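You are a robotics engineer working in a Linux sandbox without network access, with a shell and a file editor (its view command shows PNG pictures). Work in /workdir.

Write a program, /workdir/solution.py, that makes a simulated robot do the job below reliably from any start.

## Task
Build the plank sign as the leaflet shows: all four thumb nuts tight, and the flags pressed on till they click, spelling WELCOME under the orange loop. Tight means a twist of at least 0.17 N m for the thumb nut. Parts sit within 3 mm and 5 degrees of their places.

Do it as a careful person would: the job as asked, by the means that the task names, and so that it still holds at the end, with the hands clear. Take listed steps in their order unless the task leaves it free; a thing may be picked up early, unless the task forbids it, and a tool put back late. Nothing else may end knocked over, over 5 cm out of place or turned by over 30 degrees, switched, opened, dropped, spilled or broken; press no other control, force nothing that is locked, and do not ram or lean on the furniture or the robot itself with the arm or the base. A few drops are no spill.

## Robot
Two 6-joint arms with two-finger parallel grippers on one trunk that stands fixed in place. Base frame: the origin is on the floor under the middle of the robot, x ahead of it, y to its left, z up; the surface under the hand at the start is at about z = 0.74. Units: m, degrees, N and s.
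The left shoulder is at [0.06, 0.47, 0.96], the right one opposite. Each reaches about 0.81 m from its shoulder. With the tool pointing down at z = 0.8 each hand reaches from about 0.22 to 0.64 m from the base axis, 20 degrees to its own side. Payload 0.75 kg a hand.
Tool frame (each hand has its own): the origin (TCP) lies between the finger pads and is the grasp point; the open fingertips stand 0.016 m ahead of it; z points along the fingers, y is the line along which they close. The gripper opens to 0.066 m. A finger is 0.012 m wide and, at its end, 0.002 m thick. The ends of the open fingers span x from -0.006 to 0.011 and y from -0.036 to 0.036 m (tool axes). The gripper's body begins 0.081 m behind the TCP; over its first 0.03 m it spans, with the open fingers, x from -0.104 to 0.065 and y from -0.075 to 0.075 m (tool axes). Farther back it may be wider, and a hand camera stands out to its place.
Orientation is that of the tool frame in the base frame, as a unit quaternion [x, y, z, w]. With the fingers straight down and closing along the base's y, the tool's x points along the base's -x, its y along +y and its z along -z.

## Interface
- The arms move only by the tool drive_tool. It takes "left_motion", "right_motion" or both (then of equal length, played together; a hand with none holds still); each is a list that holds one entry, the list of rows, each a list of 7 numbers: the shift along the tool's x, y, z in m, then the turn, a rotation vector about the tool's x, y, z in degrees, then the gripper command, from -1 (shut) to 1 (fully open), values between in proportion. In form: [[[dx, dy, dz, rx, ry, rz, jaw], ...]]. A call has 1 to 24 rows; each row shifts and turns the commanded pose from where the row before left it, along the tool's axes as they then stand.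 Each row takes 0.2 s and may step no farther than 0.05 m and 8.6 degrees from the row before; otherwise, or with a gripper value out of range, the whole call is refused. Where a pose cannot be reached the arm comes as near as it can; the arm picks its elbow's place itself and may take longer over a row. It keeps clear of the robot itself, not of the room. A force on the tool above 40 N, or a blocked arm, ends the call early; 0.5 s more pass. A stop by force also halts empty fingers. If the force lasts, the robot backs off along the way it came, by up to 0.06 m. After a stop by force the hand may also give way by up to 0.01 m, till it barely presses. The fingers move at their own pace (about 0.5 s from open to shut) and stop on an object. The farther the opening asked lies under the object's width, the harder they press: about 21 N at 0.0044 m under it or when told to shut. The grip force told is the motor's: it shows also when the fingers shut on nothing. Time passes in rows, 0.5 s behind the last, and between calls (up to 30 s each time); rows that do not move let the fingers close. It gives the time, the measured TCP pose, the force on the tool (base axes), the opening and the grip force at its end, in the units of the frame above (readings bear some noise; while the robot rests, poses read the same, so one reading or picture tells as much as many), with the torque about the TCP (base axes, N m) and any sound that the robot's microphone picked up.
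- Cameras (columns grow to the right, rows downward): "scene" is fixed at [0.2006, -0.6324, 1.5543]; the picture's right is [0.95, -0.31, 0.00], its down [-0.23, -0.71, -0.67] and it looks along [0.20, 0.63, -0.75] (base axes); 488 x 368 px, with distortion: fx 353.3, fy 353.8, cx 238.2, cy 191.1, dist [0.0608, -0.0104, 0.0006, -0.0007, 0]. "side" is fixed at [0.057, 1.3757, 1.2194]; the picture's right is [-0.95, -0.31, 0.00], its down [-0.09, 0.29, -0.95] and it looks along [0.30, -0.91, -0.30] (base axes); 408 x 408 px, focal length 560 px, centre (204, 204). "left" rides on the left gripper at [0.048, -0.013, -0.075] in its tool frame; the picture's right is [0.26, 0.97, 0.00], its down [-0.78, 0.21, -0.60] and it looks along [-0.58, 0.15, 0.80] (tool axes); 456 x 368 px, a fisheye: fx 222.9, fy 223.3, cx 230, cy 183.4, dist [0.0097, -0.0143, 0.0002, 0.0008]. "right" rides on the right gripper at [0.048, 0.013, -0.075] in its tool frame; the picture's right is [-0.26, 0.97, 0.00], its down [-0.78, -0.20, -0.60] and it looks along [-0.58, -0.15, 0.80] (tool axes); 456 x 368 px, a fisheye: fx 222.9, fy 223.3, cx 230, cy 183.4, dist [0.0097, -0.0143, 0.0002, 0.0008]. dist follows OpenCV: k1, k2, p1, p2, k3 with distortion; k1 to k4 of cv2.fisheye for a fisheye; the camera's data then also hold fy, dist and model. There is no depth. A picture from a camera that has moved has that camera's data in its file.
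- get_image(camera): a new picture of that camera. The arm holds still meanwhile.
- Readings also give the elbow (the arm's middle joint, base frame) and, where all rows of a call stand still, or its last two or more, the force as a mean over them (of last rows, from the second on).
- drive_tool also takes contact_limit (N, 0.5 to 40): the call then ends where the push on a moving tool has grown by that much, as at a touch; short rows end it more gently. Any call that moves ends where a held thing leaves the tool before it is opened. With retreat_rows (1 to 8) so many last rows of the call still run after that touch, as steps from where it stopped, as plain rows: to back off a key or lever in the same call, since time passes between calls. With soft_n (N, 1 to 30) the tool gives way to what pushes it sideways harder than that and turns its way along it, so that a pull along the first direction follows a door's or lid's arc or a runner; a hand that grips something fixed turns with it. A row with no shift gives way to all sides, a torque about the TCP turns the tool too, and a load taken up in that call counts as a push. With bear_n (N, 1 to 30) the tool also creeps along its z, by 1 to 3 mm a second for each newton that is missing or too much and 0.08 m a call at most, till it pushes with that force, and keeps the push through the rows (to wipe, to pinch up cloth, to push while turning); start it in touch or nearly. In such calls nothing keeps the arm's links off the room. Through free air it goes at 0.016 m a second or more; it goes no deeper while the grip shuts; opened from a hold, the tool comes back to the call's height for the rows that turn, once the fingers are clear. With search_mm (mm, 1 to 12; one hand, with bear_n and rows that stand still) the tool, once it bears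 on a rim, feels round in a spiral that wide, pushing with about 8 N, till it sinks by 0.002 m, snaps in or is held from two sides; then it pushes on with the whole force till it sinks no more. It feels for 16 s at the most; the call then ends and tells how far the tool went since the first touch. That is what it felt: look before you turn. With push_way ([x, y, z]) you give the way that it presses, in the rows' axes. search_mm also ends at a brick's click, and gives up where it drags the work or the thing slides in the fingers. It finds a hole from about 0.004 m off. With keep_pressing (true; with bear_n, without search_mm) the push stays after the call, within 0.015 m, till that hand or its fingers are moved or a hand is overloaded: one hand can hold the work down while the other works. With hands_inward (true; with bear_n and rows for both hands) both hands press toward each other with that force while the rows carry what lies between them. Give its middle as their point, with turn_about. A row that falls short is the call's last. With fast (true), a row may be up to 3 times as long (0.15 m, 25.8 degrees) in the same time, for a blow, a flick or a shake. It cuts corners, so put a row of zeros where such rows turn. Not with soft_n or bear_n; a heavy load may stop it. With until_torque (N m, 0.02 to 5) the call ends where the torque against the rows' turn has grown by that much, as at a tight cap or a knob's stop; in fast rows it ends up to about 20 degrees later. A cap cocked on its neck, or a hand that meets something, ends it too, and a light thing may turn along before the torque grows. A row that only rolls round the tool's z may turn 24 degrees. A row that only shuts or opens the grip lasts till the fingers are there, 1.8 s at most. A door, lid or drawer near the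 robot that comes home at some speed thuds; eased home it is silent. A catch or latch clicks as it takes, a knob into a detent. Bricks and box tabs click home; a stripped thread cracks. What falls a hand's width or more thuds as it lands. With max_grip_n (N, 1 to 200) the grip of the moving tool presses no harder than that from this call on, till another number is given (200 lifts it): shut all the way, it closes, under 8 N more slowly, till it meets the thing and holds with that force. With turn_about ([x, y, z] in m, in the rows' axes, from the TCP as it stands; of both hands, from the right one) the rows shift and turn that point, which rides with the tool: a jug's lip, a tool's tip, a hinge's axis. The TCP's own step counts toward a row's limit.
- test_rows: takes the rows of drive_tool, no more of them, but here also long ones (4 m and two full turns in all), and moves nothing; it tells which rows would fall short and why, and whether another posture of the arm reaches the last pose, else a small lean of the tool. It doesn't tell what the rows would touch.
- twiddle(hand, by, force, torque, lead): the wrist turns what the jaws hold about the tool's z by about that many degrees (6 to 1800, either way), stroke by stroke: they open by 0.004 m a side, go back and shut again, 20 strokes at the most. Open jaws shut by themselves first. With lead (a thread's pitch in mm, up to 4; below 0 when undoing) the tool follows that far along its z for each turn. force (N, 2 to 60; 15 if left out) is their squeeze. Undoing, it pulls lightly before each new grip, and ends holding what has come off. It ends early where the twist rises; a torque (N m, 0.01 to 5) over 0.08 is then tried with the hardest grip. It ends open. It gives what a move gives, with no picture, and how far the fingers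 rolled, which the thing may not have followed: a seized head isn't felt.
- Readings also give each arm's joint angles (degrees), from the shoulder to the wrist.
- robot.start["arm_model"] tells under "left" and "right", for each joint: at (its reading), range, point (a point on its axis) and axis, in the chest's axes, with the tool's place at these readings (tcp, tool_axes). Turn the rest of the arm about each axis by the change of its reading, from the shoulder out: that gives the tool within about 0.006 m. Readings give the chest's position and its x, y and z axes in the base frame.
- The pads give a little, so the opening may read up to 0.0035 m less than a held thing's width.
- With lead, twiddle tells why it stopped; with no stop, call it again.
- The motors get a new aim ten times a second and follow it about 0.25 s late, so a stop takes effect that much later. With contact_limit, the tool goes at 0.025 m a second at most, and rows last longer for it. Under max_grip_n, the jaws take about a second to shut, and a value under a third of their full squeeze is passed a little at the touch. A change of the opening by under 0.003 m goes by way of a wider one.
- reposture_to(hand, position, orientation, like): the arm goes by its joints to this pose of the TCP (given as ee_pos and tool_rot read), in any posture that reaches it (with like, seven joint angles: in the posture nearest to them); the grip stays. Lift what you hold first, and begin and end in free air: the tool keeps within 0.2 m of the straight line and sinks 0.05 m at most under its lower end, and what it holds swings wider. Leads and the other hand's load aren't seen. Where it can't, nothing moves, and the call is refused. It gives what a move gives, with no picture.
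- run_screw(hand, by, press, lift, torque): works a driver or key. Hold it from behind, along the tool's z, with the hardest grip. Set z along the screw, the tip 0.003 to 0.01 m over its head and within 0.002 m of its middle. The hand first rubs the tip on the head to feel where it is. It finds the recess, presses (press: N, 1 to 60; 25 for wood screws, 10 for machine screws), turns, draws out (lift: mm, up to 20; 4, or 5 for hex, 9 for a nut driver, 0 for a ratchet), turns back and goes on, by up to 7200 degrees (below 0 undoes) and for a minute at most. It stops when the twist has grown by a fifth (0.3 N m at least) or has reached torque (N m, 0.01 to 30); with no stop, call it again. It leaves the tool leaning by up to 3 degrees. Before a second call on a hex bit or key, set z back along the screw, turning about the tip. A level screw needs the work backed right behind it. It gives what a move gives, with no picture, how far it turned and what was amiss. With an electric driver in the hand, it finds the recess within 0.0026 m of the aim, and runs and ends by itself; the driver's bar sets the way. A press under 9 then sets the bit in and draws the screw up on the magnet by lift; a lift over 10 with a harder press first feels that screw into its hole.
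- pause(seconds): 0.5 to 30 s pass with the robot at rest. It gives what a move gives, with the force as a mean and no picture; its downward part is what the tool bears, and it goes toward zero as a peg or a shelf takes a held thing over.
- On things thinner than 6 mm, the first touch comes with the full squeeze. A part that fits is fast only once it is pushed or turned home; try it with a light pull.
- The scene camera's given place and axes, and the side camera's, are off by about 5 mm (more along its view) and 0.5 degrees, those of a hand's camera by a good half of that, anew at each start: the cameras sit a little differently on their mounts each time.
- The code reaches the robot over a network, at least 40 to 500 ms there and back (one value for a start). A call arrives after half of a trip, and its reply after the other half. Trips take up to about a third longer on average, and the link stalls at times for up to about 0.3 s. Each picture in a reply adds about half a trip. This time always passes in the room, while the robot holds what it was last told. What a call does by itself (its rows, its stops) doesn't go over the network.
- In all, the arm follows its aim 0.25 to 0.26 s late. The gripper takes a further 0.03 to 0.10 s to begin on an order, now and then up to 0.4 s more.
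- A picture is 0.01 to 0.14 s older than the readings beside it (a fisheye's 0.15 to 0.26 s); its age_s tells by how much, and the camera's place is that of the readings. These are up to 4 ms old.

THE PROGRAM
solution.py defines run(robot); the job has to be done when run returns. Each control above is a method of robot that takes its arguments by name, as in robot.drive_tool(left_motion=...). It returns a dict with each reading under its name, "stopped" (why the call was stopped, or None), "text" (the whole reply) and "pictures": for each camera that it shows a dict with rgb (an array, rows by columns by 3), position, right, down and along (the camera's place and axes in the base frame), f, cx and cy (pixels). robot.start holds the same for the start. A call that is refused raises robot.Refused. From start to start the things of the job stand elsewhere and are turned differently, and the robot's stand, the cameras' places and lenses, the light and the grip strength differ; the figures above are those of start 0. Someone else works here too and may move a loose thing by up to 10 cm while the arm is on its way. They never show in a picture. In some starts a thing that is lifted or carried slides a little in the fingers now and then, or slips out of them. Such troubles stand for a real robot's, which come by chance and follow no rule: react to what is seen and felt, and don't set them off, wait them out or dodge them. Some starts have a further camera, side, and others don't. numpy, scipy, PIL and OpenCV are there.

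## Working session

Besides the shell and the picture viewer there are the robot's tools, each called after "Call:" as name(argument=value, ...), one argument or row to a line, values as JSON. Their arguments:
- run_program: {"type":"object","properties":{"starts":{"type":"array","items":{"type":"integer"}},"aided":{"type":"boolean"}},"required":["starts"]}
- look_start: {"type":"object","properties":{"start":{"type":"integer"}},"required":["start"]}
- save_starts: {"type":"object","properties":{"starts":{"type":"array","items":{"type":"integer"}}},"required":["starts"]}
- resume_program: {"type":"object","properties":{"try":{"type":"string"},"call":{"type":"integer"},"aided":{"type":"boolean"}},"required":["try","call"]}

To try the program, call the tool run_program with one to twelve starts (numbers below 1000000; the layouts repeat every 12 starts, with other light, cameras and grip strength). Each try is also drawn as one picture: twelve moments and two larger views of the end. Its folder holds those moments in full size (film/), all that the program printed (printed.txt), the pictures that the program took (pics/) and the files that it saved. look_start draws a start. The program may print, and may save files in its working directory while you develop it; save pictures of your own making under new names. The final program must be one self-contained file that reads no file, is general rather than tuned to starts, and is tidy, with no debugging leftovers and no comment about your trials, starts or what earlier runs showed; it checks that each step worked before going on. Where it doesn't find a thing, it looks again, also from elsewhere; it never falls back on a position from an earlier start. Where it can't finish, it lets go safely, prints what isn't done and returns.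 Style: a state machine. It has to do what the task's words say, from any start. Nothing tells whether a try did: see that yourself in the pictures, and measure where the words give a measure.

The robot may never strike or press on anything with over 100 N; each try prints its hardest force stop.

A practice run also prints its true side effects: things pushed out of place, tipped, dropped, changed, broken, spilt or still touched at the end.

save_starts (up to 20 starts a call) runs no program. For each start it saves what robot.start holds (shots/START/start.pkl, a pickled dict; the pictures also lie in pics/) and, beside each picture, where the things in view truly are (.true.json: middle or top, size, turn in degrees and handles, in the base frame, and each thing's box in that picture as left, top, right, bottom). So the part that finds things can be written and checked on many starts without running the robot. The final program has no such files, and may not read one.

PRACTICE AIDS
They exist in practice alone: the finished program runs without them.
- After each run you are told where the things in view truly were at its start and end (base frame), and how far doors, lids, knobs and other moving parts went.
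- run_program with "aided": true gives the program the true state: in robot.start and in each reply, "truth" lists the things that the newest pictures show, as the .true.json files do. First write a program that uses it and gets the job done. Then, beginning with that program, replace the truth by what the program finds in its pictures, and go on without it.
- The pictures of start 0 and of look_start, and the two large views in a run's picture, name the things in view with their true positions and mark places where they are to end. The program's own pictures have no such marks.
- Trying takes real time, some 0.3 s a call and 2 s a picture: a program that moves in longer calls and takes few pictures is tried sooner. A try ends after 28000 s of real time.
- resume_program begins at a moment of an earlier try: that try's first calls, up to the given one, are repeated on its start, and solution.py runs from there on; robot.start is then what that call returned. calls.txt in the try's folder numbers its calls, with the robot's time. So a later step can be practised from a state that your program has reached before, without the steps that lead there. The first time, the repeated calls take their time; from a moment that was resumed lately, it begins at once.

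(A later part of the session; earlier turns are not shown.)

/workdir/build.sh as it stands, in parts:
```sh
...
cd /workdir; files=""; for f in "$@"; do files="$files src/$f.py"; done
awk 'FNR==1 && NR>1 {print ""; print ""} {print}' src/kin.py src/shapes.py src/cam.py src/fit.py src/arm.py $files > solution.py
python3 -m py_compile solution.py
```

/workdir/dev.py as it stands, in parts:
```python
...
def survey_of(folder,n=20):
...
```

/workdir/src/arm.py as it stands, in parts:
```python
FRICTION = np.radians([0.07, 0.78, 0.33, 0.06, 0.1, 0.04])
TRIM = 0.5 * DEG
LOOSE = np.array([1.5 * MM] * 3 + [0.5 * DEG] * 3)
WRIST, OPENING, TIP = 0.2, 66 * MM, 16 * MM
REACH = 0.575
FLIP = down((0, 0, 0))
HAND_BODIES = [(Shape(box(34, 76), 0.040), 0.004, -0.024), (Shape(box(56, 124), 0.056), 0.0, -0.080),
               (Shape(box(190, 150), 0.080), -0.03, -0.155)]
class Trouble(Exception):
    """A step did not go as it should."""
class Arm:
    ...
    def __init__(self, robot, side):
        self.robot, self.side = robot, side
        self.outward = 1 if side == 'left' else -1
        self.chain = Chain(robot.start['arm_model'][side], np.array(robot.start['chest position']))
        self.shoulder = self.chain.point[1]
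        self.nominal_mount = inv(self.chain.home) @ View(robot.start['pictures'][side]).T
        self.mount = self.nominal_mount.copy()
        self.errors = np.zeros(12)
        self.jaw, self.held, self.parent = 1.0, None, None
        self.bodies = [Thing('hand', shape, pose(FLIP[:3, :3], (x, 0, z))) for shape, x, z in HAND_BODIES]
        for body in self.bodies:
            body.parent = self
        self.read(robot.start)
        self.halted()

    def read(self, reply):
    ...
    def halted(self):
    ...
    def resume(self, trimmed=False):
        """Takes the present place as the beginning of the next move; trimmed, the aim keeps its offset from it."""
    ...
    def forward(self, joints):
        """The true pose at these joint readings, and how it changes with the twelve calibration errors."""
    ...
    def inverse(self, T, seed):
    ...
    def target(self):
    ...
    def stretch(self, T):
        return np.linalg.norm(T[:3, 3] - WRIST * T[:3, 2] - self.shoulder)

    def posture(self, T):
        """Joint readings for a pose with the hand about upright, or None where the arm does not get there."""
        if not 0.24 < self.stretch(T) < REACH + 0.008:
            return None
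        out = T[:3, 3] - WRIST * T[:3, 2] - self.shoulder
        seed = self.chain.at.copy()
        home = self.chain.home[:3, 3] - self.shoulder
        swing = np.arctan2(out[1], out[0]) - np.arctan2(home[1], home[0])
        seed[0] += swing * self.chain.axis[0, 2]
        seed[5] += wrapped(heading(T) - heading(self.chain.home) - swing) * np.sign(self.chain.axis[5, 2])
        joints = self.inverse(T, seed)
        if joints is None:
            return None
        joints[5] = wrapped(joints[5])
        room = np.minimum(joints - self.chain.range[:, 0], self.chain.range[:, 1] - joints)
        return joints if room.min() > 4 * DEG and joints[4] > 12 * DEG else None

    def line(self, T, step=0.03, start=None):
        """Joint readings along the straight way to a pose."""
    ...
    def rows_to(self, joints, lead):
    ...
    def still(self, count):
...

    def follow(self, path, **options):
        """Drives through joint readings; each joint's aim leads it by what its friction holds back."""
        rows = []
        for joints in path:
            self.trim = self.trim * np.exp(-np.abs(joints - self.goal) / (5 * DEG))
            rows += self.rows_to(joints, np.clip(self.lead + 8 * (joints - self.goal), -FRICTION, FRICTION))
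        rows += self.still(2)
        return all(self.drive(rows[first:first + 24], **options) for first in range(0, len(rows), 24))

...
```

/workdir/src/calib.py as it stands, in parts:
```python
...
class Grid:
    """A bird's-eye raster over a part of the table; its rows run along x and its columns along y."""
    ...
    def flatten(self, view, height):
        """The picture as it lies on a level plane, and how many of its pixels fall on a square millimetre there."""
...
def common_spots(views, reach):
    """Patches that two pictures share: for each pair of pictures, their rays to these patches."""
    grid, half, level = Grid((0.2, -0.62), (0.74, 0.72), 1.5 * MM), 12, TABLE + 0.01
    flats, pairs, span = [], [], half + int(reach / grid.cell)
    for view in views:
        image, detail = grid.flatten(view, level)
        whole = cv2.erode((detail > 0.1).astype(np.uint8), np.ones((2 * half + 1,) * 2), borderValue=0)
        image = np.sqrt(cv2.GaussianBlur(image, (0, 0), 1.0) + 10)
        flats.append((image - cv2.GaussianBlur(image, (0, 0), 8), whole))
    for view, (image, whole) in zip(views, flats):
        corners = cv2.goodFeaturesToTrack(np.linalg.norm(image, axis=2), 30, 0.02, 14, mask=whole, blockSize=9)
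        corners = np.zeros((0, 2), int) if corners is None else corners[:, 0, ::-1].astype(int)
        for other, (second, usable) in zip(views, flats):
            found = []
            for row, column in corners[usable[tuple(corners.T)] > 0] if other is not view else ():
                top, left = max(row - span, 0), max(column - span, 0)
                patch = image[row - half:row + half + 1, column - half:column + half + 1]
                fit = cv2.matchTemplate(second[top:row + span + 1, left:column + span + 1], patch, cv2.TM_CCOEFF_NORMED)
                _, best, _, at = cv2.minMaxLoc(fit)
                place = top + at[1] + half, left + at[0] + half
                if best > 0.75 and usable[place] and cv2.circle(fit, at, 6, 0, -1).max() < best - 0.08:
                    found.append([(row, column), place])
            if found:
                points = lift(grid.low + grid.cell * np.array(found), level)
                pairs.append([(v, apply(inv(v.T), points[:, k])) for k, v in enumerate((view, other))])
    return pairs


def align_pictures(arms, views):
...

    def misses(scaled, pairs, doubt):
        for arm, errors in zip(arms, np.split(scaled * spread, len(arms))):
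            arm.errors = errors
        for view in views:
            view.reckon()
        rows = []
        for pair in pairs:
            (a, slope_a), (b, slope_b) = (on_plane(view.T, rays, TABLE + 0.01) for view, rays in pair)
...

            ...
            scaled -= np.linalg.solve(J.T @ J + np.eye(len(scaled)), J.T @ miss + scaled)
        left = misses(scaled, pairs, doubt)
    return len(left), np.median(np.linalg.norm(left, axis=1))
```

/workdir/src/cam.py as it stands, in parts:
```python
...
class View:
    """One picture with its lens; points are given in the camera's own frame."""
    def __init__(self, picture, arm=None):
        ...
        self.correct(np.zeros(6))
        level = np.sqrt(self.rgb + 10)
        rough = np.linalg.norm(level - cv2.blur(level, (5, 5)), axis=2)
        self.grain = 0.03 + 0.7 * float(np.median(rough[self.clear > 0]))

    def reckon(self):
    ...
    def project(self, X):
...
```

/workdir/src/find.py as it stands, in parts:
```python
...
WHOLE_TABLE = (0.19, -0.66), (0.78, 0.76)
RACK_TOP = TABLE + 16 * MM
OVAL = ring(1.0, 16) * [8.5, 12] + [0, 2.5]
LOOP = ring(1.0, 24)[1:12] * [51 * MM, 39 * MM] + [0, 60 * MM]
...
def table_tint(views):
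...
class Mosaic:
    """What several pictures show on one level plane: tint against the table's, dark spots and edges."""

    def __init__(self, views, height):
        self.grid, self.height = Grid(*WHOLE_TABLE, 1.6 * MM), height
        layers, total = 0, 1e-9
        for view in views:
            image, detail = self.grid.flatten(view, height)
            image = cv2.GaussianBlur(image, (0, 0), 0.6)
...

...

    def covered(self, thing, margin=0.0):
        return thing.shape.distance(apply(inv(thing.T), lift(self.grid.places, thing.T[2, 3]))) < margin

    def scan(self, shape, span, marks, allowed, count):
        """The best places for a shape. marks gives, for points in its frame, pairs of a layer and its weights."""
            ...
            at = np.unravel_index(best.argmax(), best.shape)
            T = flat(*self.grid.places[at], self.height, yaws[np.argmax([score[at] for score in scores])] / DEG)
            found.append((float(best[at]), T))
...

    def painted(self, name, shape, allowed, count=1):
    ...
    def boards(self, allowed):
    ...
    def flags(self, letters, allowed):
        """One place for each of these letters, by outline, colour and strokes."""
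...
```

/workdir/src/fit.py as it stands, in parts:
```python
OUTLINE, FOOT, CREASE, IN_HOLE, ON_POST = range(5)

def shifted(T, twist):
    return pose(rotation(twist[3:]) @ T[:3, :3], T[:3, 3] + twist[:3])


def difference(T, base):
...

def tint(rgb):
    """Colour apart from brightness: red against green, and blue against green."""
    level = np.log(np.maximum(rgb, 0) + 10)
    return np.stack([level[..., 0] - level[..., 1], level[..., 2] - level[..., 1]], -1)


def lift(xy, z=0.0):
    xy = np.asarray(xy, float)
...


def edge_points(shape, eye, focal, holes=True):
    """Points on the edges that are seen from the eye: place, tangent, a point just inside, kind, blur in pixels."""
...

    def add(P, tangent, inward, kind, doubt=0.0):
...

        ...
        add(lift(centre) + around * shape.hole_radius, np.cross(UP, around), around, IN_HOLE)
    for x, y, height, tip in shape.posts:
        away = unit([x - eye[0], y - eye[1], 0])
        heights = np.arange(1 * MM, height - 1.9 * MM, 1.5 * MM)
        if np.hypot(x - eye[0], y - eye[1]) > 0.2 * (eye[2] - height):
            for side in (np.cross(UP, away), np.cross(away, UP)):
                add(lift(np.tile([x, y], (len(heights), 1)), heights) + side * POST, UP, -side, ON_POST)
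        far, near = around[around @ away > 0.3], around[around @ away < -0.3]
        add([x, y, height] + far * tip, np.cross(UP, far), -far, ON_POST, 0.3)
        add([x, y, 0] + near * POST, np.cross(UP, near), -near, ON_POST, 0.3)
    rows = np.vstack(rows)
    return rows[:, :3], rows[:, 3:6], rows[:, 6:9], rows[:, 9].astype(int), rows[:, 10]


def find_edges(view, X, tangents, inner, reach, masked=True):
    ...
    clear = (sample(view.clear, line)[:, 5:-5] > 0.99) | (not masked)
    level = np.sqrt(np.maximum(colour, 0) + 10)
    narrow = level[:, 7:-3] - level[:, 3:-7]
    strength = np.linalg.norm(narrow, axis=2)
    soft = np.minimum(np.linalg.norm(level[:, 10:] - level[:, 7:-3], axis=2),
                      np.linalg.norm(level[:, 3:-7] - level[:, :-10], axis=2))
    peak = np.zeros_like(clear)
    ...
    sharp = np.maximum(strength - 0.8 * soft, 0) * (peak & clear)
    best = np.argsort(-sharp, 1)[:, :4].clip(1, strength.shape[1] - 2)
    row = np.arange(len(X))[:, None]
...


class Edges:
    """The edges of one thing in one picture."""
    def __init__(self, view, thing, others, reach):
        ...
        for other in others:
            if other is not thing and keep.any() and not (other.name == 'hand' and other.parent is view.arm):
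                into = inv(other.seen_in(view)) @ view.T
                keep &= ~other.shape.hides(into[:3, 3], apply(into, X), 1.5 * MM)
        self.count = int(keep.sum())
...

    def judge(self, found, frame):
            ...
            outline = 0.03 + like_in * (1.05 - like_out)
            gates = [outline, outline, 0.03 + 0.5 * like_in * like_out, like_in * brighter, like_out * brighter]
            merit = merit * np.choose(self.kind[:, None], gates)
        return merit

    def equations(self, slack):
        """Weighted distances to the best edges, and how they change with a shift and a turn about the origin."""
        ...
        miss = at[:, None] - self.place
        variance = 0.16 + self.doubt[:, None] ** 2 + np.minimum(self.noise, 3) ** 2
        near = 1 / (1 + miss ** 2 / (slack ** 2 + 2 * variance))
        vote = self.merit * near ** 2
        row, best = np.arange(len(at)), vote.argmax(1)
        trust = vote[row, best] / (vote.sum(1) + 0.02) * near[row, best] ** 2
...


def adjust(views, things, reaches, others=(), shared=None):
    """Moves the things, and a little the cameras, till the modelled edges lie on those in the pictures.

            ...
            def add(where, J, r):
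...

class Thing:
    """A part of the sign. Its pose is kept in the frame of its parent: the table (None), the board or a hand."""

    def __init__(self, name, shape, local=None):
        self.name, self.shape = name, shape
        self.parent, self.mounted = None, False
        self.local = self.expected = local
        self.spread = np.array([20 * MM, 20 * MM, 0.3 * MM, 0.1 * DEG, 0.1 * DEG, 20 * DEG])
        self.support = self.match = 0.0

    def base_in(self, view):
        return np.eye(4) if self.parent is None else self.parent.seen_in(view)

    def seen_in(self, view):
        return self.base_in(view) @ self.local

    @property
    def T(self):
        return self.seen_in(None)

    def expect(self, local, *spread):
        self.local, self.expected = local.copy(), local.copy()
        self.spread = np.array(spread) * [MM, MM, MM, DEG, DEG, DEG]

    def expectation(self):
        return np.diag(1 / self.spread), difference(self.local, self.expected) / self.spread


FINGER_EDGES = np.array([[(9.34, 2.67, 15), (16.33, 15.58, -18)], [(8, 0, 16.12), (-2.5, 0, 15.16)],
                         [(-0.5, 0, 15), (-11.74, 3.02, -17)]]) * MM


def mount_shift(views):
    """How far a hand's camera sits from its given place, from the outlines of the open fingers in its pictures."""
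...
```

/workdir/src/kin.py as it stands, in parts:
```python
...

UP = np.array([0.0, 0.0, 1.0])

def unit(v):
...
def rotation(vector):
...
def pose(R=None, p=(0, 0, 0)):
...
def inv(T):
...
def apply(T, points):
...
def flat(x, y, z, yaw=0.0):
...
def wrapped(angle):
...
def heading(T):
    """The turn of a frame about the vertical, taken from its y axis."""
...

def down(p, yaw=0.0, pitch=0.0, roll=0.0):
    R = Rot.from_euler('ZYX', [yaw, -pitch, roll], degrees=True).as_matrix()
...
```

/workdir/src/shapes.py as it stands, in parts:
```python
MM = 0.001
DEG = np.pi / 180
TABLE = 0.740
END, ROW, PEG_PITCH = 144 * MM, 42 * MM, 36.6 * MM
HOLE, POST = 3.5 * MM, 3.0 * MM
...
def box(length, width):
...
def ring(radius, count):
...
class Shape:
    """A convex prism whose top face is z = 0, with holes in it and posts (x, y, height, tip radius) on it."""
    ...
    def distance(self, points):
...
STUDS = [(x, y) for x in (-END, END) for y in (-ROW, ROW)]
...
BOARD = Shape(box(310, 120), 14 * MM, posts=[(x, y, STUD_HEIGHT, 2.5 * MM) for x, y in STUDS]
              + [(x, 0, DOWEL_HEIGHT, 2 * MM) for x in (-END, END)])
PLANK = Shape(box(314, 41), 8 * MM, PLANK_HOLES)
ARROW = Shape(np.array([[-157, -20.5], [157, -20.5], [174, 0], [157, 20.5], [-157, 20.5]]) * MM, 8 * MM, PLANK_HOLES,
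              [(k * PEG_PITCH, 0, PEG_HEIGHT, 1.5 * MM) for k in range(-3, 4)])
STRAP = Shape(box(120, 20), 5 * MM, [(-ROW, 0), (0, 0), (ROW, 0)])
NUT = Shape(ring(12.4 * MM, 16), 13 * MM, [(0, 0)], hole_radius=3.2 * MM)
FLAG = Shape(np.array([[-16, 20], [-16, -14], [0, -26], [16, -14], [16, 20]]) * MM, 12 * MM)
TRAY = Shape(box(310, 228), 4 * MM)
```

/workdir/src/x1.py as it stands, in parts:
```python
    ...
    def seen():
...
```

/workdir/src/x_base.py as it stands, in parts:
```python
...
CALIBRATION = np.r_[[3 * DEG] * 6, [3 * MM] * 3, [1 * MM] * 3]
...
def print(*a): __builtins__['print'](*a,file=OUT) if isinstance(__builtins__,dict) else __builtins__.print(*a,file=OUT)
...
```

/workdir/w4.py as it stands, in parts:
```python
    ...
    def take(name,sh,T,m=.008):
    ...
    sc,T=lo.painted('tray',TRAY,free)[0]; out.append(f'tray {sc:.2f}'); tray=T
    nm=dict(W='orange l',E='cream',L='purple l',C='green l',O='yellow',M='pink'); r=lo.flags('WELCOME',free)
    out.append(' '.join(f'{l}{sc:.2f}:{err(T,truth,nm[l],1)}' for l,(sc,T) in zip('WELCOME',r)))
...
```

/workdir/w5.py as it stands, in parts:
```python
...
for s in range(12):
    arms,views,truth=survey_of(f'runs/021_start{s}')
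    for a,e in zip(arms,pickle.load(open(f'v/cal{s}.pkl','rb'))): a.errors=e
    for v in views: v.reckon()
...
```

```bash
cd /workdir && mkdir -p old/src2 && cp src/*.py old/src2/ && mkdir -p old/exp && mv src/e*.py src/x[0-9]*.py src/x_base.py old/exp/ && python3 - <<'EOF'
import re
p='src/fit.py'; s=open(p).read()
old=s[s.index("    for x, y, height, tip in shape.posts:"):s.index("    rows = np.vstack(rows)")]
new='''    for x, y, height, tip in shape.posts:
        levels, radii = np.array([0, height - 2 * (POST - tip), height]), np.array([POST, POST, tip])
        ray = unit([x, y, height / 2] - eye)
        side = unit(np.cross(UP, ray))
        normals = np.delete(ring(1.0, 12), (0, 6), 0) @ [side, np.cross(ray, side)]
        level = np.linalg.norm(normals[:, :2], axis=1, keepdims=True)
        outermost = (levels * normals[:, 2:] + radii * level).argmax(1)
        add(lift([x, y] + radii[outermost, None] * normals[:, :2] / level, levels[outermost]), np.cross(ray, normals),
            -normals, ON_POST, 0.3)
        shank = np.arange(1 * MM, levels[1], 1.5 * MM / np.hypot(*ray[:2]))
        for outward in (side, -side):
            add(lift(np.tile([x, y], (len(shank), 1)), shank) + outward * POST, np.cross(ray, side), -outward, ON_POST)
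'''
s=s.replace(old,new)
s=s.replace("    best = np.argsort(-sharp, 1)[:, :4].clip(1, strength.shape[1] - 2)","    best = np.argsort(-sharp, 1)[:, :max(4, reach // 4)].clip(1, strength.shape[1] - 2)")
s=s.replace("""            gates = [outline, outline, 0.03 + 0.5 * like_in * like_out, like_in * brighter, like_out * brighter]
""","""            brass = np.clip((inside - outside) @ [3, -5], 0, 1)
            gates = [outline, outline, 0.03 + 0.5 * like_in * like_out, like_in * brighter, like_out * brass]
""")
old=s[s.index("    def equations(self, slack):"):s.index("        variance = 0.16")]
new='''    def misses(self):
        """Distances in pixels to the edges found, how they change with a shift, and the points in the base frame."""
        view = self.view
        world = apply(self.thing.seen_in(view), self.P)
        X = apply(inv(view.T), world)
        at = (view.project(X) * self.normal).sum(1)
        slope = np.stack([(view.project(X + 1e-5 * axis) * self.normal).sum(1) - at for axis in view.T[:3, :3]], 1)
        return at[:, None] - self.place, slope / 1e-5, world

    def equations(self, slack):
        """The same for the best edge at each point, weighted by the trust in it."""
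        miss, slope, world = self.misses()
'''
s=s.replace(old,new).replace("row, best = np.arange(len(at)), vote.argmax(1)","row, best = np.arange(len(miss)), vote.argmax(1)")
s=s.replace('''def adjust(views, things,''','''def jump(view, things, others, reach=32):
    """Moves the first thing, which bears the rest, by the level shift and turn that most edges vote for."""
    root = things[0]
    groups = [group for group in (Edges(view, thing, others, reach) for thing in things) if group.count]
    if not groups:
        return
    miss, slope, world = (np.concatenate(column) for column in zip(*(group.misses() for group in groups)))
    merit = np.concatenate([np.minimum(group.merit, 1) * group.share[:, None] for group in groups])
    steps = np.arange(-reach, reach + 1)
    votes = (merit[..., None] * np.exp(-0.5 * ((miss[..., None] + steps) / 1.8) ** 2)).max(1)
    votes[:, [0, -1]] = 0
    frame = root.base_in(view)[:3, :3]
    lever = np.c_[slope @ frame[:, :2], np.cross(world - root.seen_in(view)[:3, 3], slope) @ frame[:, 2]]
    spread, fine = root.spread[[0, 1, 5]], np.array([1, 1, 1.6 / root.shape.radius]) * MM
    counts = (2.5 * spread / fine).astype(int)
    trials = (np.indices(2 * counts + 1).reshape(3, -1).T - counts) * fine
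    score = np.zeros(len(trials))
    for row, change in zip(votes, lever):
        score += row.take((trials @ change + reach + 0.5).astype(int), mode='clip')
    x, y, yaw = trials[(score * (1 - 0.01 * ((trials / spread) ** 2).sum(1))).argmax()]
    root.local = shifted(root.local, np.array([x, y, 0, 0, 0, yaw]))


def adjust(views, things,''')
old=s[s.index("class Thing:"):s.index("FINGER_EDGES =")]
new='''class Thing:
    """Something on the table. Its pose is kept in the frame of its parent: the table (None), the board or a hand."""

    def __init__(self, name, shape, local, parent=None):
        self.name, self.shape, self.parent, self.mounted = name, shape, parent, False
        self.support = self.match = 0.0
        self.lay(local)

    def base_in(self, view):
        return np.eye(4) if self.parent is None else self.parent.seen_in(view)

    def seen_in(self, view):
        return self.base_in(view) @ self.local

    @property
    def T(self):
        return self.seen_in(None)

    def lay(self, local):
        """Gives it a pose, and takes the height and slant of that pose as those at which it rests."""
        self.local, self.rest = local, inv(level(local, 0)) @ local

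    def expect(self, local, spread):
        self.local, self.expected, self.spread = local, local, np.array(spread) * UNITS

    def expect_resting(self, spread):
        self.expect(level(self.local, 0) @ self.rest, spread)

    def expectation(self):
        return np.diag(1 / self.spread), difference(self.local, self.expected) / self.spread


'''
s=s.replace(old,new)
a=s.index("def shifted("); b=s.index("def tint(")
moved=s[a:b]; s=s[:a]+s[b:]
a=s.index("def lift("); b=s.index("def edge_points(")
moved+=s[a:b]; s=s[:a]+s[b:]
s=s.replace("keep &= ~other.shape.hides","keep &= ~other.shape.hides").replace("not (other.name == 'hand' and other.parent is view.arm)","not (other.name == 'hand' and other.parent is view.arm)")
open(p,'w').write(s)

p='src/kin.py'; s=open(p).read()
s=s.replace("UP = np.array([0.0, 0.0, 1.0])","MM, DEG = 0.001, np.pi / 180\nUNITS = np.array([MM] * 3 + [DEG] * 3)\nUP = np.array([0.0, 0.0, 1.0])")
s=s.replace("def down(p,",moved+'''def raised(T, by):
    return pose(None, UP * by) @ T


def level(T, z=None):
    return flat(T[0, 3], T[1, 3], T[2, 3] if z is None else z, heading(T) / DEG)


def down(p,''')
open(p,'w').write(s)
p='src/shapes.py'; s=open(p).read()
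s=s.replace("MM = 0.001\nDEG = np.pi / 180\n","").replace("hole_radius=3.2 * MM","hole_radius=2.8 * MM")
open(p,'w').write(s)
p='src/calib.py'; s=open(p).read()
s=s.replace("half, level = Grid","half, height = Grid").replace("grid.flatten(view, level)","grid.flatten(view, height)").replace("np.array(found), level)","np.array(found), height)")
s=s.replace("""        left = misses(scaled, pairs, doubt)
    return len(left), np.median(np.linalg.norm(left, axis=1))
""","""        misses(scaled, pairs, doubt)
""")
open(p,'w').write(s)
p='src/fit.py'; s=open(p).read()
s=s.replace("""    level = np.log(np.maximum(rgb, 0) + 10)
    return np.stack([level[..., 0] - level[..., 1], level[..., 2] - level[..., 1]], -1)""","""    light = np.log(np.maximum(rgb, 0) + 10)
    return np.stack([light[..., 0] - light[..., 1], light[..., 2] - light[..., 1]], -1)""")
s=s.replace("""        level = np.linalg.norm(normals[:, :2], axis=1, keepdims=True)
        outermost = (levels * normals[:, 2:] + radii * level).argmax(1)
        add(lift([x, y] + radii[outermost, None] * normals[:, :2] / level, levels[outermost]), np.cross(ray, normals),""","""        span = np.linalg.norm(normals[:, :2], axis=1, keepdims=True)
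        outermost = (levels * normals[:, 2:] + radii * span).argmax(1)
        add(lift([x, y] + radii[outermost, None] * normals[:, :2] / span, levels[outermost]), np.cross(ray, normals),""")
s=s.replace("""    level = np.sqrt(np.maximum(colour, 0) + 10)
    narrow = level[:, 7:-3] - level[:, 3:-7]
    strength = np.linalg.norm(narrow, axis=2)
    soft = np.minimum(np.linalg.norm(level[:, 10:] - level[:, 7:-3], axis=2),
                      np.linalg.norm(level[:, 3:-7] - level[:, :-10], axis=2))""","""    light = np.sqrt(np.maximum(colour, 0) + 10)
    strength = np.linalg.norm(light[:, 7:-3] - light[:, 3:-7], axis=2)
    soft = np.minimum(np.linalg.norm(light[:, 10:] - light[:, 7:-3], axis=2),
                      np.linalg.norm(light[:, 3:-7] - light[:, :-10], axis=2))""")
open(p,'w').write(s)
p='src/cam.py'; s=open(p).read()
s=s.replace("""        level = np.sqrt(self.rgb + 10)
        rough = np.linalg.norm(level - cv2.blur(level, (5, 5)), axis=2)""","""        light = np.sqrt(self.rgb + 10)
        rough = np.linalg.norm(light - cv2.blur(light, (5, 5)), axis=2)""")
open(p,'w').write(s)

p='src/arm.py'; s=open(p).read()
s=s.replace("""        self.jaw, self.held, self.parent = 1.0, None, None
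        self.bodies = [Thing('hand', shape, pose(FLIP[:3, :3], (x, 0, z))) for shape, x, z in HAND_BODIES]
        for body in self.bodies:
            body.parent = self
""","""        self.jaw, self.held, self.wood = 1.0, None, np.zeros(2)
        self.bodies = [Thing('hand', shape, pose(FLIP[:3, :3], (x, 0, z)), self) for shape, x, z in HAND_BODIES]
""")
s=s.replace("""        return np.linalg.norm(T[:3, 3] - WRIST * T[:3, 2] - self.shoulder)""","""        return np.linalg.norm(T[..., :3, 3] - WRIST * T[..., :3, 2] - self.shoulder, axis=-1)""")
s=s.replace("REACH = 0.575\n","NEAREST, REACH = 0.24, 0.575\nCLEAR = TABLE + 0.058\n").replace("if not 0.24 < self.stretch(T)","if not NEAREST < self.stretch(T)")
a=s.index("    def follow(self")
s=s[:a]+'''    def follow(self, path):
        """Drives through joint readings; each joint's aim leads it by what its friction holds back."""
        rows = []
        for joints in path:
            self.trim = self.trim * np.exp(-np.abs(joints - self.goal) / (5 * DEG))
            rows += self.rows_to(joints, np.clip(self.lead + 8 * (joints - self.goal), -FRICTION, FRICTION))
        rows += self.still(2)
        for first in range(0, len(rows), 24):
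            self.drive(rows[first:first + 24])

    def drive(self, rows, **stop):
        """Sends rows and tells whether they all ran; a stop that was not asked for is trouble."""
        reply = self.robot.drive_tool(**{self.side + '_motion': [rows]}, **stop)
        self.read(reply)
        if not reply['stopped'] and 'out of reach' not in reply['text']:
            return True
        self.halted()
        if not stop:
            raise Trouble(reply['stopped'] or f'the {self.side} hand fell short')
        return False

    def move(self, T, step=0.03):
        self.follow(self.line(T, step))

    def shift(self, by, step=0.03):
        self.move(pose(None, by) @ self.target, step)

    def way_up(self, height):
        """The way straight up to a height of the TCP; at the end of the reach it draws the hand in a little."""
        here = self.target
        if here[2, 3] > height - 2 * MM:
            return [self.goal]
        above = raised(here, height - here[2, 3])
        inward = lift(unit((self.shoulder - here[:3, 3])[:2]))
        return self.line(pose(None, inward * max(self.stretch(above) - REACH - 5 * MM, 0)) @ above, 0.015)

    def travel(self, T):
        """Goes up, across and down to a pose, so that the fingers and their load pass over all that lies about."""
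        load = self.held.shape.height + 0.05 * self.held.shape.radius if self.held else 0
        height = max(CLEAR + TIP + load, T[2, 3])
        path = self.way_up(height)
        path += path[-1:] + self.line(raised(T, height - T[2, 3]), 0.03 if self.held else 0.045, path[-1])
        self.follow(path + path[-1:] + self.line(T, 0.015, path[-1]))

    def park(self):
        home = down((0.3, 0.45 * self.outward, 0.98))
        if np.linalg.norm(home[:3, 3] - self.target[:3, 3]) > 0.02:
            path = self.way_up(CLEAR + 0.05)
            self.follow(path + self.line(home, 0.045, path[-1]))

    def nudge(self, twist, leeway):
        """A small correction from where the tool stands, by the joints that give it with the least turning."""
        self.resume(True)
        before, J = self.joints, self.forward(self.joints)[1][:, :6] / leeway[:, None]
        change = np.zeros(6)
        for _ in range(3):
            cost = np.where(change * self.lead < 0, 4.0, 1.0) / (0.6 * DEG) ** 2
            change = np.linalg.solve(J.T @ J + np.diag(cost), J.T @ (twist / leeway))
        moving = np.abs(change) > 0.025 * DEG
        limit = np.where(moving, np.sign(change) * FRICTION, self.lead)
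        self.drive(self.rows_to(before + change, self.lead + 0.85 * (limit - self.lead)) + self.still(1))
        stuck = moving & ((self.joints - before) * np.sign(change) < 0.4 * np.abs(change))
        self.lead = np.where(stuck, 0.7 * limit, limit)

    def creep(self, T, leeway, tries=8):
        """Takes out what the arm's weight and friction leave of the way to a pose."""
        leeway = np.array(leeway) * UNITS
        for n in range(tries):
            miss = difference(T, self.tool)
            if (np.abs(miss) < leeway * (1 + 0.15 * n)).all():
                break
            self.nudge(miss, leeway)
        self.resume(True)

    def settle(self, T, leeway=LOOSE, step=0.01):
        self.move(T, step)
        self.creep(T, leeway)

    def wiggle(self, depth, radius, yaw, rounds):
        """Sinks by a depth while the tool sweeps to and fro; ends early where it comes to bear on something."""
        start, rows, unloaded = self.target @ pose(None, (0, 0, -WRIST)), 22 * rounds, self.force[2]
        for first in range(1, rows, 22):
            path = [self.goal]
            for k in range(first, first + 22):
                phase, swell = 2 * np.pi * k / 12, min(1, (rows - k) / 3)
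                lean = radius / (WRIST + TIP) * np.sin(phase) * np.array([np.cos(0.22 * phase), np.sin(0.22 * phase), 0])
                turn = rotation(swell * (lean + UP * yaw * k / rows * np.sin(1.37 * phase)))
                joints = self.inverse(raised(start, -depth * k / rows) @ pose(turn, turn[:, 2] * WRIST), path[-1])
                path.append(path[-1] if joints is None else joints)
            self.follow(path[1:])
            if self.force[2] - unloaded > 8:
                break

    @property
    def rolled(self):
        """The last joint's reading, counted clockwise for a hand that points down."""
        return self.joints[5] * self.clockwise

    @property
    def twist(self):
        """The torque about the tool's axis, from how far the last joint trails its command."""
        return (self.command[5] - self.joints[5]) * self.clockwise * ROLL_STIFFNESS

    def roll_to(self, angle, step=23.5 * DEG, **stop):
        turn = angle - self.command[5] * self.clockwise
        count = int(abs(turn) / step) + 1
        self.goal, self.command = (np.r_[joints[:5], angle * self.clockwise] for joints in (self.goal, self.command))
        self.lead[5] = self.trim[5] = 0
        return self.drive([[0.0] * 5 + [float(turn / count / DEG), self.jaw]] * count + self.still(2), **stop)

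    def aim_jaws(self, width):
        self.jaw = float(np.clip(2 * width / OPENING - 1, -1, 1))

    def grip(self, width):
        self.aim_jaws(width)
        self.drive(self.still(1))

    def picture(self):
        view = View(self.robot.get_image(camera=self.side)['pictures'][self.side], self)
        self.joints = view.joints
        return view
'''
s=s.replace("LOOSE = np.array([1.5 * MM] * 3 + [0.5 * DEG] * 3)","ROLL_STIFFNESS = 0.047 / DEG\nLOOSE = (1.5, 1.5, 1.5, 0.5, 0.5, 0.5)")
s=s.replace("        self.shoulder = self.chain.point[1]\n","        self.shoulder = self.chain.point[1]\n        self.clockwise = np.sign(self.chain.axis[5] @ self.chain.home[:3, 2])\n")
open(p,'w').write(s)
EOF
grep -n "parent" src/fit.py
```

```text
94:            if other is not thing and keep.any() and not (other.name == 'hand' and other.parent is view.arm):
213:                    thing = thing.parent
239:    """Something on the table. Its pose is kept in the frame of its parent: the table (None), the board or a hand."""
241:    def __init__(self, name, shape, local, parent=None):
242:        self.name, self.shape, self.parent, self.mounted = name, shape, parent, False
247:        return np.eye(4) if self.parent is None else self.parent.seen_in(view)
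```

```bash
cd /workdir && cat >> src/shapes.py <<'EOF'

SHAPES = {'purple plank': PLANK, 'black plank': ARROW, 'green plank': PLANK, 'strap': STRAP, 'nut': NUT,
          **dict.fromkeys('WELCOM', FLAG)}
LEAFLET = ([(name, flat(0, y, 8 * MM)) for name, y in (('purple plank', ROW), ('black plank', 0), ('green plank', -ROW))]
           + [('strap', flat(x, 0, 13 * MM, 90)) for x in (-END, END)]
           + [('nut', flat(x, y, 26 * MM)) for x, y in STUDS]
           + [(letter, flat((k - 3) * PEG_PITCH, 0, 20 * MM)) for k, letter in enumerate('WELCOME')])
EOF
python3 - <<'EOF'
p='/workdir/src/find.py'; s=open(p).read()
s=s.replace("RACK_TOP = TABLE + 16 * MM\n","")
s=s.replace('''    """What several pictures show on one level plane: tint against the table's, dark spots and edges."""''','''    """What several pictures show at a given height over the table: tint against the table's, dark spots and edges."""''')
s=s.replace("""        self.grid, self.height = Grid(*WHOLE_TABLE, 1.6 * MM), height
""","""        self.height = np.broadcast_to(height, self.grid.size)
""").replace('''dark spots and edges."""

''','''dark spots and edges."""

    grid = Grid(*WHOLE_TABLE, 1.6 * MM)

''')
s=s.replace("T = flat(*self.grid.places[at], self.height,","T = flat(*self.grid.places[at], self.height[at],")
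s=s.replace("""    def covered(self, thing, margin=0.0):
        return thing.shape.distance(apply(inv(thing.T), lift(self.grid.places, thing.T[2, 3]))) < margin

""","")
open(p,'w').write(s)
p='/workdir/src/fit.py'; s=open(p).read()
s=s.replace('''    def lay(self, local):''','''    def distance(self, places):
        """How far places lie outside its outline, seen from above."""
        T = self.T
        return self.shape.distance(apply(inv(T), lift(np.asarray(places)[..., :2], T[2, 3])))

    def lay(self, local):''')
open(p,'w').write(s)
EOF
cat > src/scene.py <<'EOF'
TRAY_FLOOR, TRAY_RIM, RAILS = TABLE + 4 * MM, TABLE + 10 * MM, TABLE + 16 * MM
RACK_WIDTH, BACK = 0.255, 0.69
LONG = (PLANK, ARROW, STRAP)
LEAST_SCORE = {PLANK: 0.9, ARROW: 0.8, STRAP: 0.7, NUT: 0.5, FLAG: 1.1}
LEAST_MATCH = 0.3
EXACT, UNSURE, LEANING = (10, 10, 0.3, 0.1, 0.1, 8), (10, 10, 4, 5, 5, 8), (10, 10, 10, 1, 2, 5)
HALF_TURN = flat(0, 0, 0, 180)


class Scene:
    """What is known of the table: the board, the parts on it, the loose parts, the tray and the rack."""

    def __init__(self):
        self.board = self.tray = self.rack = None
        self.mounted, self.loose = [], []

    @property
    def things(self):
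        return [self.board] + self.mounted + self.loose

    def floor(self, places):
        """The height at which a small part rests at these places."""
        height = np.where(self.tray.distance(places) < 0, TRAY_FLOOR, TABLE)
        for thing in [self.board] + [part for part in self.mounted if part.shape in LONG]:
            height = np.where(thing.distance(places) < 1 * MM, np.maximum(height, thing.T[2, 3]), height)
        return height

    def clearance(self, points, part):
        """How far points of a hand that takes this part stay from all else; a gap below them counts for more."""
        above = points[..., 2] + 4 * MM
        room = np.maximum(np.abs(self.tray.distance(points) + 3 * MM) - 3 * MM, above - TRAY_RIM)
        room = np.minimum(room, np.maximum(BACK + 0.5 * (above - TABLE) - points[..., 0], TABLE + 0.05 - above))
        low, high = points.reshape(-1, 3).min(0), points.reshape(-1, 3).max(0)
        for thing in self.things + [self.rack] * (part.shape not in LONG):
            T = thing.T
            if thing is part or np.linalg.norm((T[:3, 3] - T[:3, 3].clip(low, high))[:2]) > thing.shape.radius + 0.02:
                continue
            local = apply(inv(T), points)
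            room = np.minimum(room, np.maximum(thing.shape.distance(local), local[..., 2] + 4 * MM))
            for x, y, height, _ in thing.shape.posts:
                aside = np.hypot(local[..., 0] - x, local[..., 1] - y) - POST
                room = np.minimum(room, np.maximum(aside, local[..., 2] + 4 * MM - height))
        return room

    def find(self, views, names):
        """Looks for the board, the tray and the named parts in pictures of the whole table."""
        high, low = Mosaic(views, RAILS + 6 * MM), Mosaic(views, TABLE + 13 * MM)
        places, self.loose = Mosaic.grid.places, []
        if self.mounted:
            first = self.mounted[0]
            T = high.painted(first.name, first.shape, high.seen)[0][1]
            turned = np.cos(heading(T) - heading(first.T)) < 0
            self.board.lay((T @ HALF_TURN if turned else T) @ inv(first.local))

        def free(long):
            taken = self.loose + [part for part in self.mounted if long or part.shape not in LONG]
            return np.all([low.seen] + [part.distance(places) > -2 * MM * (part.shape in LONG) for part in taken], 0)

        def note(name, found, spread):
            for score, T in found:
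                if score > LEAST_SCORE[SHAPES[name]]:
                    self.loose.append(Thing(name, SHAPES[name], T))
                    self.loose[-1].score = score
                    self.loose[-1].expect(T, spread(self.loose[-1]))

        for name in dict.fromkeys(name for name in names if SHAPES[name] in LONG):
            allowed = np.all([high.seen] + [part.distance(places) > 0 for part in self.mounted if part.name == name], 0)
            note(name, high.painted(name, SHAPES[name], allowed, names.count(name) + 1), lambda part: LEANING)
        if not self.mounted:
            self.board = Thing('board', BOARD, level(low.boards(free(True))[0][1], TABLE + BOARD.height))
        self.board.expect(level(self.board.T, TABLE + BOARD.height), EXACT)
        self.tray = Thing('tray', TRAY, level(low.painted('tray', TRAY, free(True))[0][1], TRAY_RIM))
        self.tray.expect(self.tray.T, (10, 10, 5, 0.1, 0.1, 5))
        relief = Mosaic(views, self.floor(places) + FLAG.height)
        letters = [name for name in names if SHAPES[name] is FLAG]
        for letter, found in zip(letters, relief.flags(letters, free(False))):
            note(letter, [found], self.doubt)
        nuts = relief.nuts(free(False), names.count('nut') + 1) if 'nut' in names else []
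        note('nut', [(score, raised(T, NUT.height - FLAG.height)) for score, T in nuts], self.doubt)

    def doubt(self, part):
        """How well a small part's height is known: well where all of it lies on the table or in the tray."""
        corners = apply(part.T, lift(part.shape.outline))
        sure = np.ptp(self.floor(corners)) < 1 * MM and self.board.distance(corners).min() > 0
        return (EXACT if sure else UNSURE)[:5] + (0.01 if part.shape is NUT else 8,)

    def sift(self, names):
        """Keeps of each kind of part as many as are needed, and only those whose edges were seen."""
        kept = []
        for part in sorted(self.loose, key=lambda part: -part.match):
            if part.match > LEAST_MATCH and sum(other.name == part.name for other in kept) < names.count(part.name):
                part.lay(part.local)
                kept.append(part)
        self.loose = kept
        self.tray.lay(level(self.tray.T, TRAY_RIM))
        self.rack = self.rack or self.rack_under([part for part in kept if part.shape in LONG and part.T[2, 3] > RAILS])

    @staticmethod
    def rack_under(parts):
        if not parts:
            raise Trouble('the rack is not to be seen')
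        frame = level(max(parts, key=lambda part: part.shape.radius).T, RAILS + 8 * MM)
        corners = np.vstack([apply(inv(frame) @ part.T, lift(part.shape.outline)) for part in parts])[:, :2]
        (length, width), middle = np.ptp(corners, axis=0), (corners.min(0) + corners.max(0)) / 2
        shape = Shape(box(length / MM + 10, (width + 2 * max(RACK_WIDTH - width, 0.012)) / MM), 24 * MM)
        return Thing('rack', shape, frame @ flat(*middle, 0))
EOF
cat > w7.py <<'EOF'
import os; os.environ['SRC']='kin shapes cam fit arm calib find scene'
exec(open('dev.py').read())
nm=dict(W='orange l',E='cream',L='purple l',C='green l',O='yellow',M='pink')
def err(t,truth):
    key=nm.get(t.name,t.name); sym={PLANK:2,STRAP:2,NUT:0}.get(t.shape,1); T=t.T
    c=[(np.linalg.norm((T-u)[:2,3]),u) for n,s,u in truth if key in n]
    if not c: return '?'
    d,u=min(c,key=lambda x:x[0])
    return f"{d/MM:.0f}/{(T-u)[2,3]/MM:.0f}/{abs(wrapped((heading(T)-heading(u))*sym)/sym/DEG) if sym else 0:.0f}"
for s in sys.argv[1:]:
    arms,views,truth=survey_of(f'runs/021_start{s}'); t0=time.time()
    for a,e in zip(arms,pickle.load(open(f'v/cal{s}.pkl','rb'))): a.errors=e
    for v in views: v.reckon(); v.spread=WANDER
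    for a in arms: a.wood=table_tint([v for v in views if v.arm is a])
    sc=Scene(); names=[n for n,_ in LEAFLET]; sc.find(views,names); t1=time.time()
    for reaches in ((16,10,6),(6,4,3)):
        c=adjust(views,sc.things+[sc.tray],reaches,shared={a:CALIBRATION for a in arms})
        for a in arms: a.errors+=c[a]
        for v in views: v.reckon()
    print(s,f'{t1-t0:.0f}s {time.time()-t1:.0f}s tray {sc.tray.T[2,3]:.4f} {sc.tray.match:.2f} |',' '.join(f'{t.name[:2]} {getattr(t,"score",0):.2f} m{t.match:.2f} {err(t,truth)};' for t in sc.things),flush=True)
    sc.sift(names)
    pickle.dump(dict(errors=[a.errors for a in arms],things=[(t.name,t.T) for t in sc.things+[sc.tray]]),open(f'v/scene{s}.pkl','wb'))
EOF
export OMP_NUM_THREADS=1; (timeout 560 python3 w7.py 0 2 4 6 > v/o1.txt 2>&1 &  timeout 560 python3 w7.py 1 3 5 7 > v/o2.txt 2>&1; wait); cat v/o1.txt v/o2.txt
```

```text
0 63s 10s tray 0.7530 0.94 | bo 0.00 m0.96 4/0/1; pu 1.64 m0.98 5/-0/1; bl 1.44 m0.94 5/0/0; bl 0.89 m0.39 361/8/97; gr 1.53 m0.99 5/0/1; st 1.51 m0.97 6/-0/0; st 1.40 m0.96 5/1/0; st 0.89 m0.58 141/5/89; W 1.65 m0.98 3/0/0; E 1.75 m1.00 5/-1/0; L 1.87 m0.98 4/-0/0; C 1.78 m1.00 5/-0/0; O 1.77 m0.98 2/-0/0; M 1.79 m0.92 4/-0/1; E 1.70 m0.99 340/4/96; nu 1.25 m0.92 2/0/0; nu 1.21 m0.94 2/0/0; nu 1.14 m0.95 3/1/0; nu 1.06 m0.94 4/0/0; nu 0.57 m0.47 527/0/0;
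2 63s 10s tray 0.7509 0.92 | bo 0.00 m0.93 2/-1/0; pu 1.66 m0.95 3/-1/0; bl 1.11 m0.89 5/-0/0; bl 0.88 m0.50 578/3/100; gr 1.56 m0.95 3/-1/0; st 1.45 m0.94 4/-0/0; st 1.30 m0.95 4/-1/0; st 0.91 m0.55 147/-7/89; W 1.79 m0.89 2/-0/3; E 1.80 m0.98 90/0/49; L 1.81 m0.99 3/0/1; C 1.66 m0.97 3/-0/1; O 1.86 m0.96 1/-0/0; M 1.77 m0.93 3/-0/0; E 1.77 m0.99 2/0/0; nu 1.22 m0.85 2/1/0; nu 1.20 m0.89 1/0/0; nu 1.18 m0.93 1/0/0; nu 0.82 m0.75 3/0/0; nu 0.52 m0.64 303/-0/0;
4 60s 10s tray 0.7517 0.93 | bo 0.00 m0.97 5/-1/1; pu 1.70 m0.98 8/-1/0; bl 1.39 m0.88 11/-0/1; bl 0.88 m0.53 563/-0/81; gr 1.65 m0.96 7/-1/0; st 1.43 m0.95 9/1/0; st 1.16 m0.98 10/-1/0; st 0.99 m0.63 149/-15/89; W 1.83 m0.96 6/-0/1; E 1.78 m0.96 227/-4/150; L 1.77 m0.98 5/-0/1; C 1.78 m0.98 2/0/0; O 1.82 m0.98 3/-0/1; M 1.80 m0.86 5/-0/0; E 1.76 m0.99 4/-0/1; nu 1.24 m0.96 4/0/0; nu 1.18 m0.96 3/1/0; nu 1.18 m0.95 3/0/0; nu 0.83 m0.92 6/0/0; nu 0.62 m0.62 215/-4/0;
6 69s 9s tray 0.7537 0.91 | bo 0.00 m0.94 7/-0/0; pu 1.65 m0.97 9/0/1; bl 1.53 m0.94 10/1/1; bl 0.83 m0.44 359/-11/90; gr 1.50 m0.96 8/-0/1; st 1.26 m0.96 10/0/1; st 1.18 m0.95 10/1/1; st 0.96 m0.66 129/-14/86; W 1.82 m0.98 6/-0/0; E 1.78 m0.99 87/-0/89; L 1.83 m0.99 7/-0/1; C 1.83 m1.00 5/-0/0; O 1.77 m0.89 7/-0/1; M 1.79 m0.98 5/-0/0; E 1.64 m0.91 6/-0/1; nu 1.20 m0.90 4/0/0; nu 1.20 m0.94 6/0/0; nu 1.09 m0.98 7/0/0; nu 1.07 m0.92 7/0/0; nu 0.62 m0.52 423/0/0;
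1 67s 9s tray 0.7516 0.95 | bo 0.00 m0.96 2/-0/0; pu 1.62 m0.97 3/1/0; bl 1.44 m0.94 3/1/0; bl 0.81 m0.54 439/-13/97; gr 1.53 m0.94 3/0/0; st 1.33 m0.97 3/1/0; st 1.20 m0.95 3/2/0; st 0.93 m0.54 158/-4/89; W 1.82 m0.93 3/-0/0; E 1.82 m0.99 3/1/0; L 1.77 m0.98 2/0/1; C 1.85 m0.97 1/0/0; O 1.79 m0.95 2/-0/0; M 1.75 m0.96 2/-1/0; E 1.76 m0.98 211/-4/68; nu 1.14 m0.97 1/0/0; nu 1.13 m0.90 1/0/0; nu 1.06 m0.94 2/-0/0; nu 0.87 m0.83 2/-0/0; nu 0.56 m0.48 146/0/0;
3 61s 12s tray 0.7526 0.93 | bo 0.00 m0.98 1/-1/0; pu 1.77 m0.99 2/-1/1; bl 1.48 m0.87 2/0/0; bl 0.87 m0.35 459/-0/106; gr 1.65 m0.96 2/-1/1; st 1.33 m0.95 1/-1/0; st 1.25 m0.96 2/0/0; st 0.95 m0.68 155/-17/87; W 1.60 m0.97 2/1/0; E 1.87 m1.00 1/1/0; L 1.78 m0.96 5/-0/0; C 1.84 m0.98 2/0/1; O 1.80 m0.98 2/0/0; M 1.81 m0.96 2/-0/0; E 1.74 m0.98 332/4/123; nu 1.15 m0.94 1/-0/0; nu 1.11 m0.95 1/-0/0; nu 1.01 m0.95 2/0/0; nu 0.98 m0.90 2/-0/0; nu 0.62 m0.62 167/0/0;
5 63s 9s tray 0.7528 0.93 | bo 0.00 m0.95 5/-0/1; pu 1.54 m0.94 9/1/1; bl 1.40 m0.93 9/1/1; gr 1.49 m0.98 8/0/1; st 1.23 m0.96 11/2/1; st 1.09 m0.98 11/1/1; st 0.90 m0.55 154/-3/86; W 1.77 m0.98 6/-0/1; E 1.82 m0.98 4/-0/1; L 1.83 m0.92 4/-0/0; C 1.81 m0.99 0/0/1; O 1.83 m0.96 4/-0/0; M 1.77 m0.95 4/-0/1; E 1.76 m0.99 213/-4/76; nu 1.29 m0.92 3/0/0; nu 1.27 m0.92 2/0/0; nu 1.22 m0.93 2/0/0; nu 0.86 m0.94 5/0/0; nu 0.64 m0.64 169/-4/0;
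7 69s 10s tray 0.7535 0.90 | bo 0.00 m0.92 4/-0/0; pu 1.61 m0.98 4/-1/0; bl 1.40 m0.92 4/-1/0; bl 0.85 m0.35 363/8/101; gr 1.52 m0.95 4/-0/0; st 1.32 m0.94 4/-1/0; st 1.04 m0.94 5/-1/0; st 0.90 m0.59 171/-14/89; W 1.75 m0.94 4/-1/1; E 1.71 m0.88 5/0/0; L 1.82 m0.96 4/-0/0; C 1.79 m0.97 5/-0/0; O 1.84 m0.97 4/0/1; M 1.82 m0.95 4/-0/0; E 1.79 m0.95 4/0/0; nu 1.20 m0.91 4/0/0; nu 1.05 m0.95 5/0/0; nu 0.80 m0.79 5/-0/0; nu 0.77 m0.77 6/0/0; nu 0.58 m0.53 263/0/0;
```

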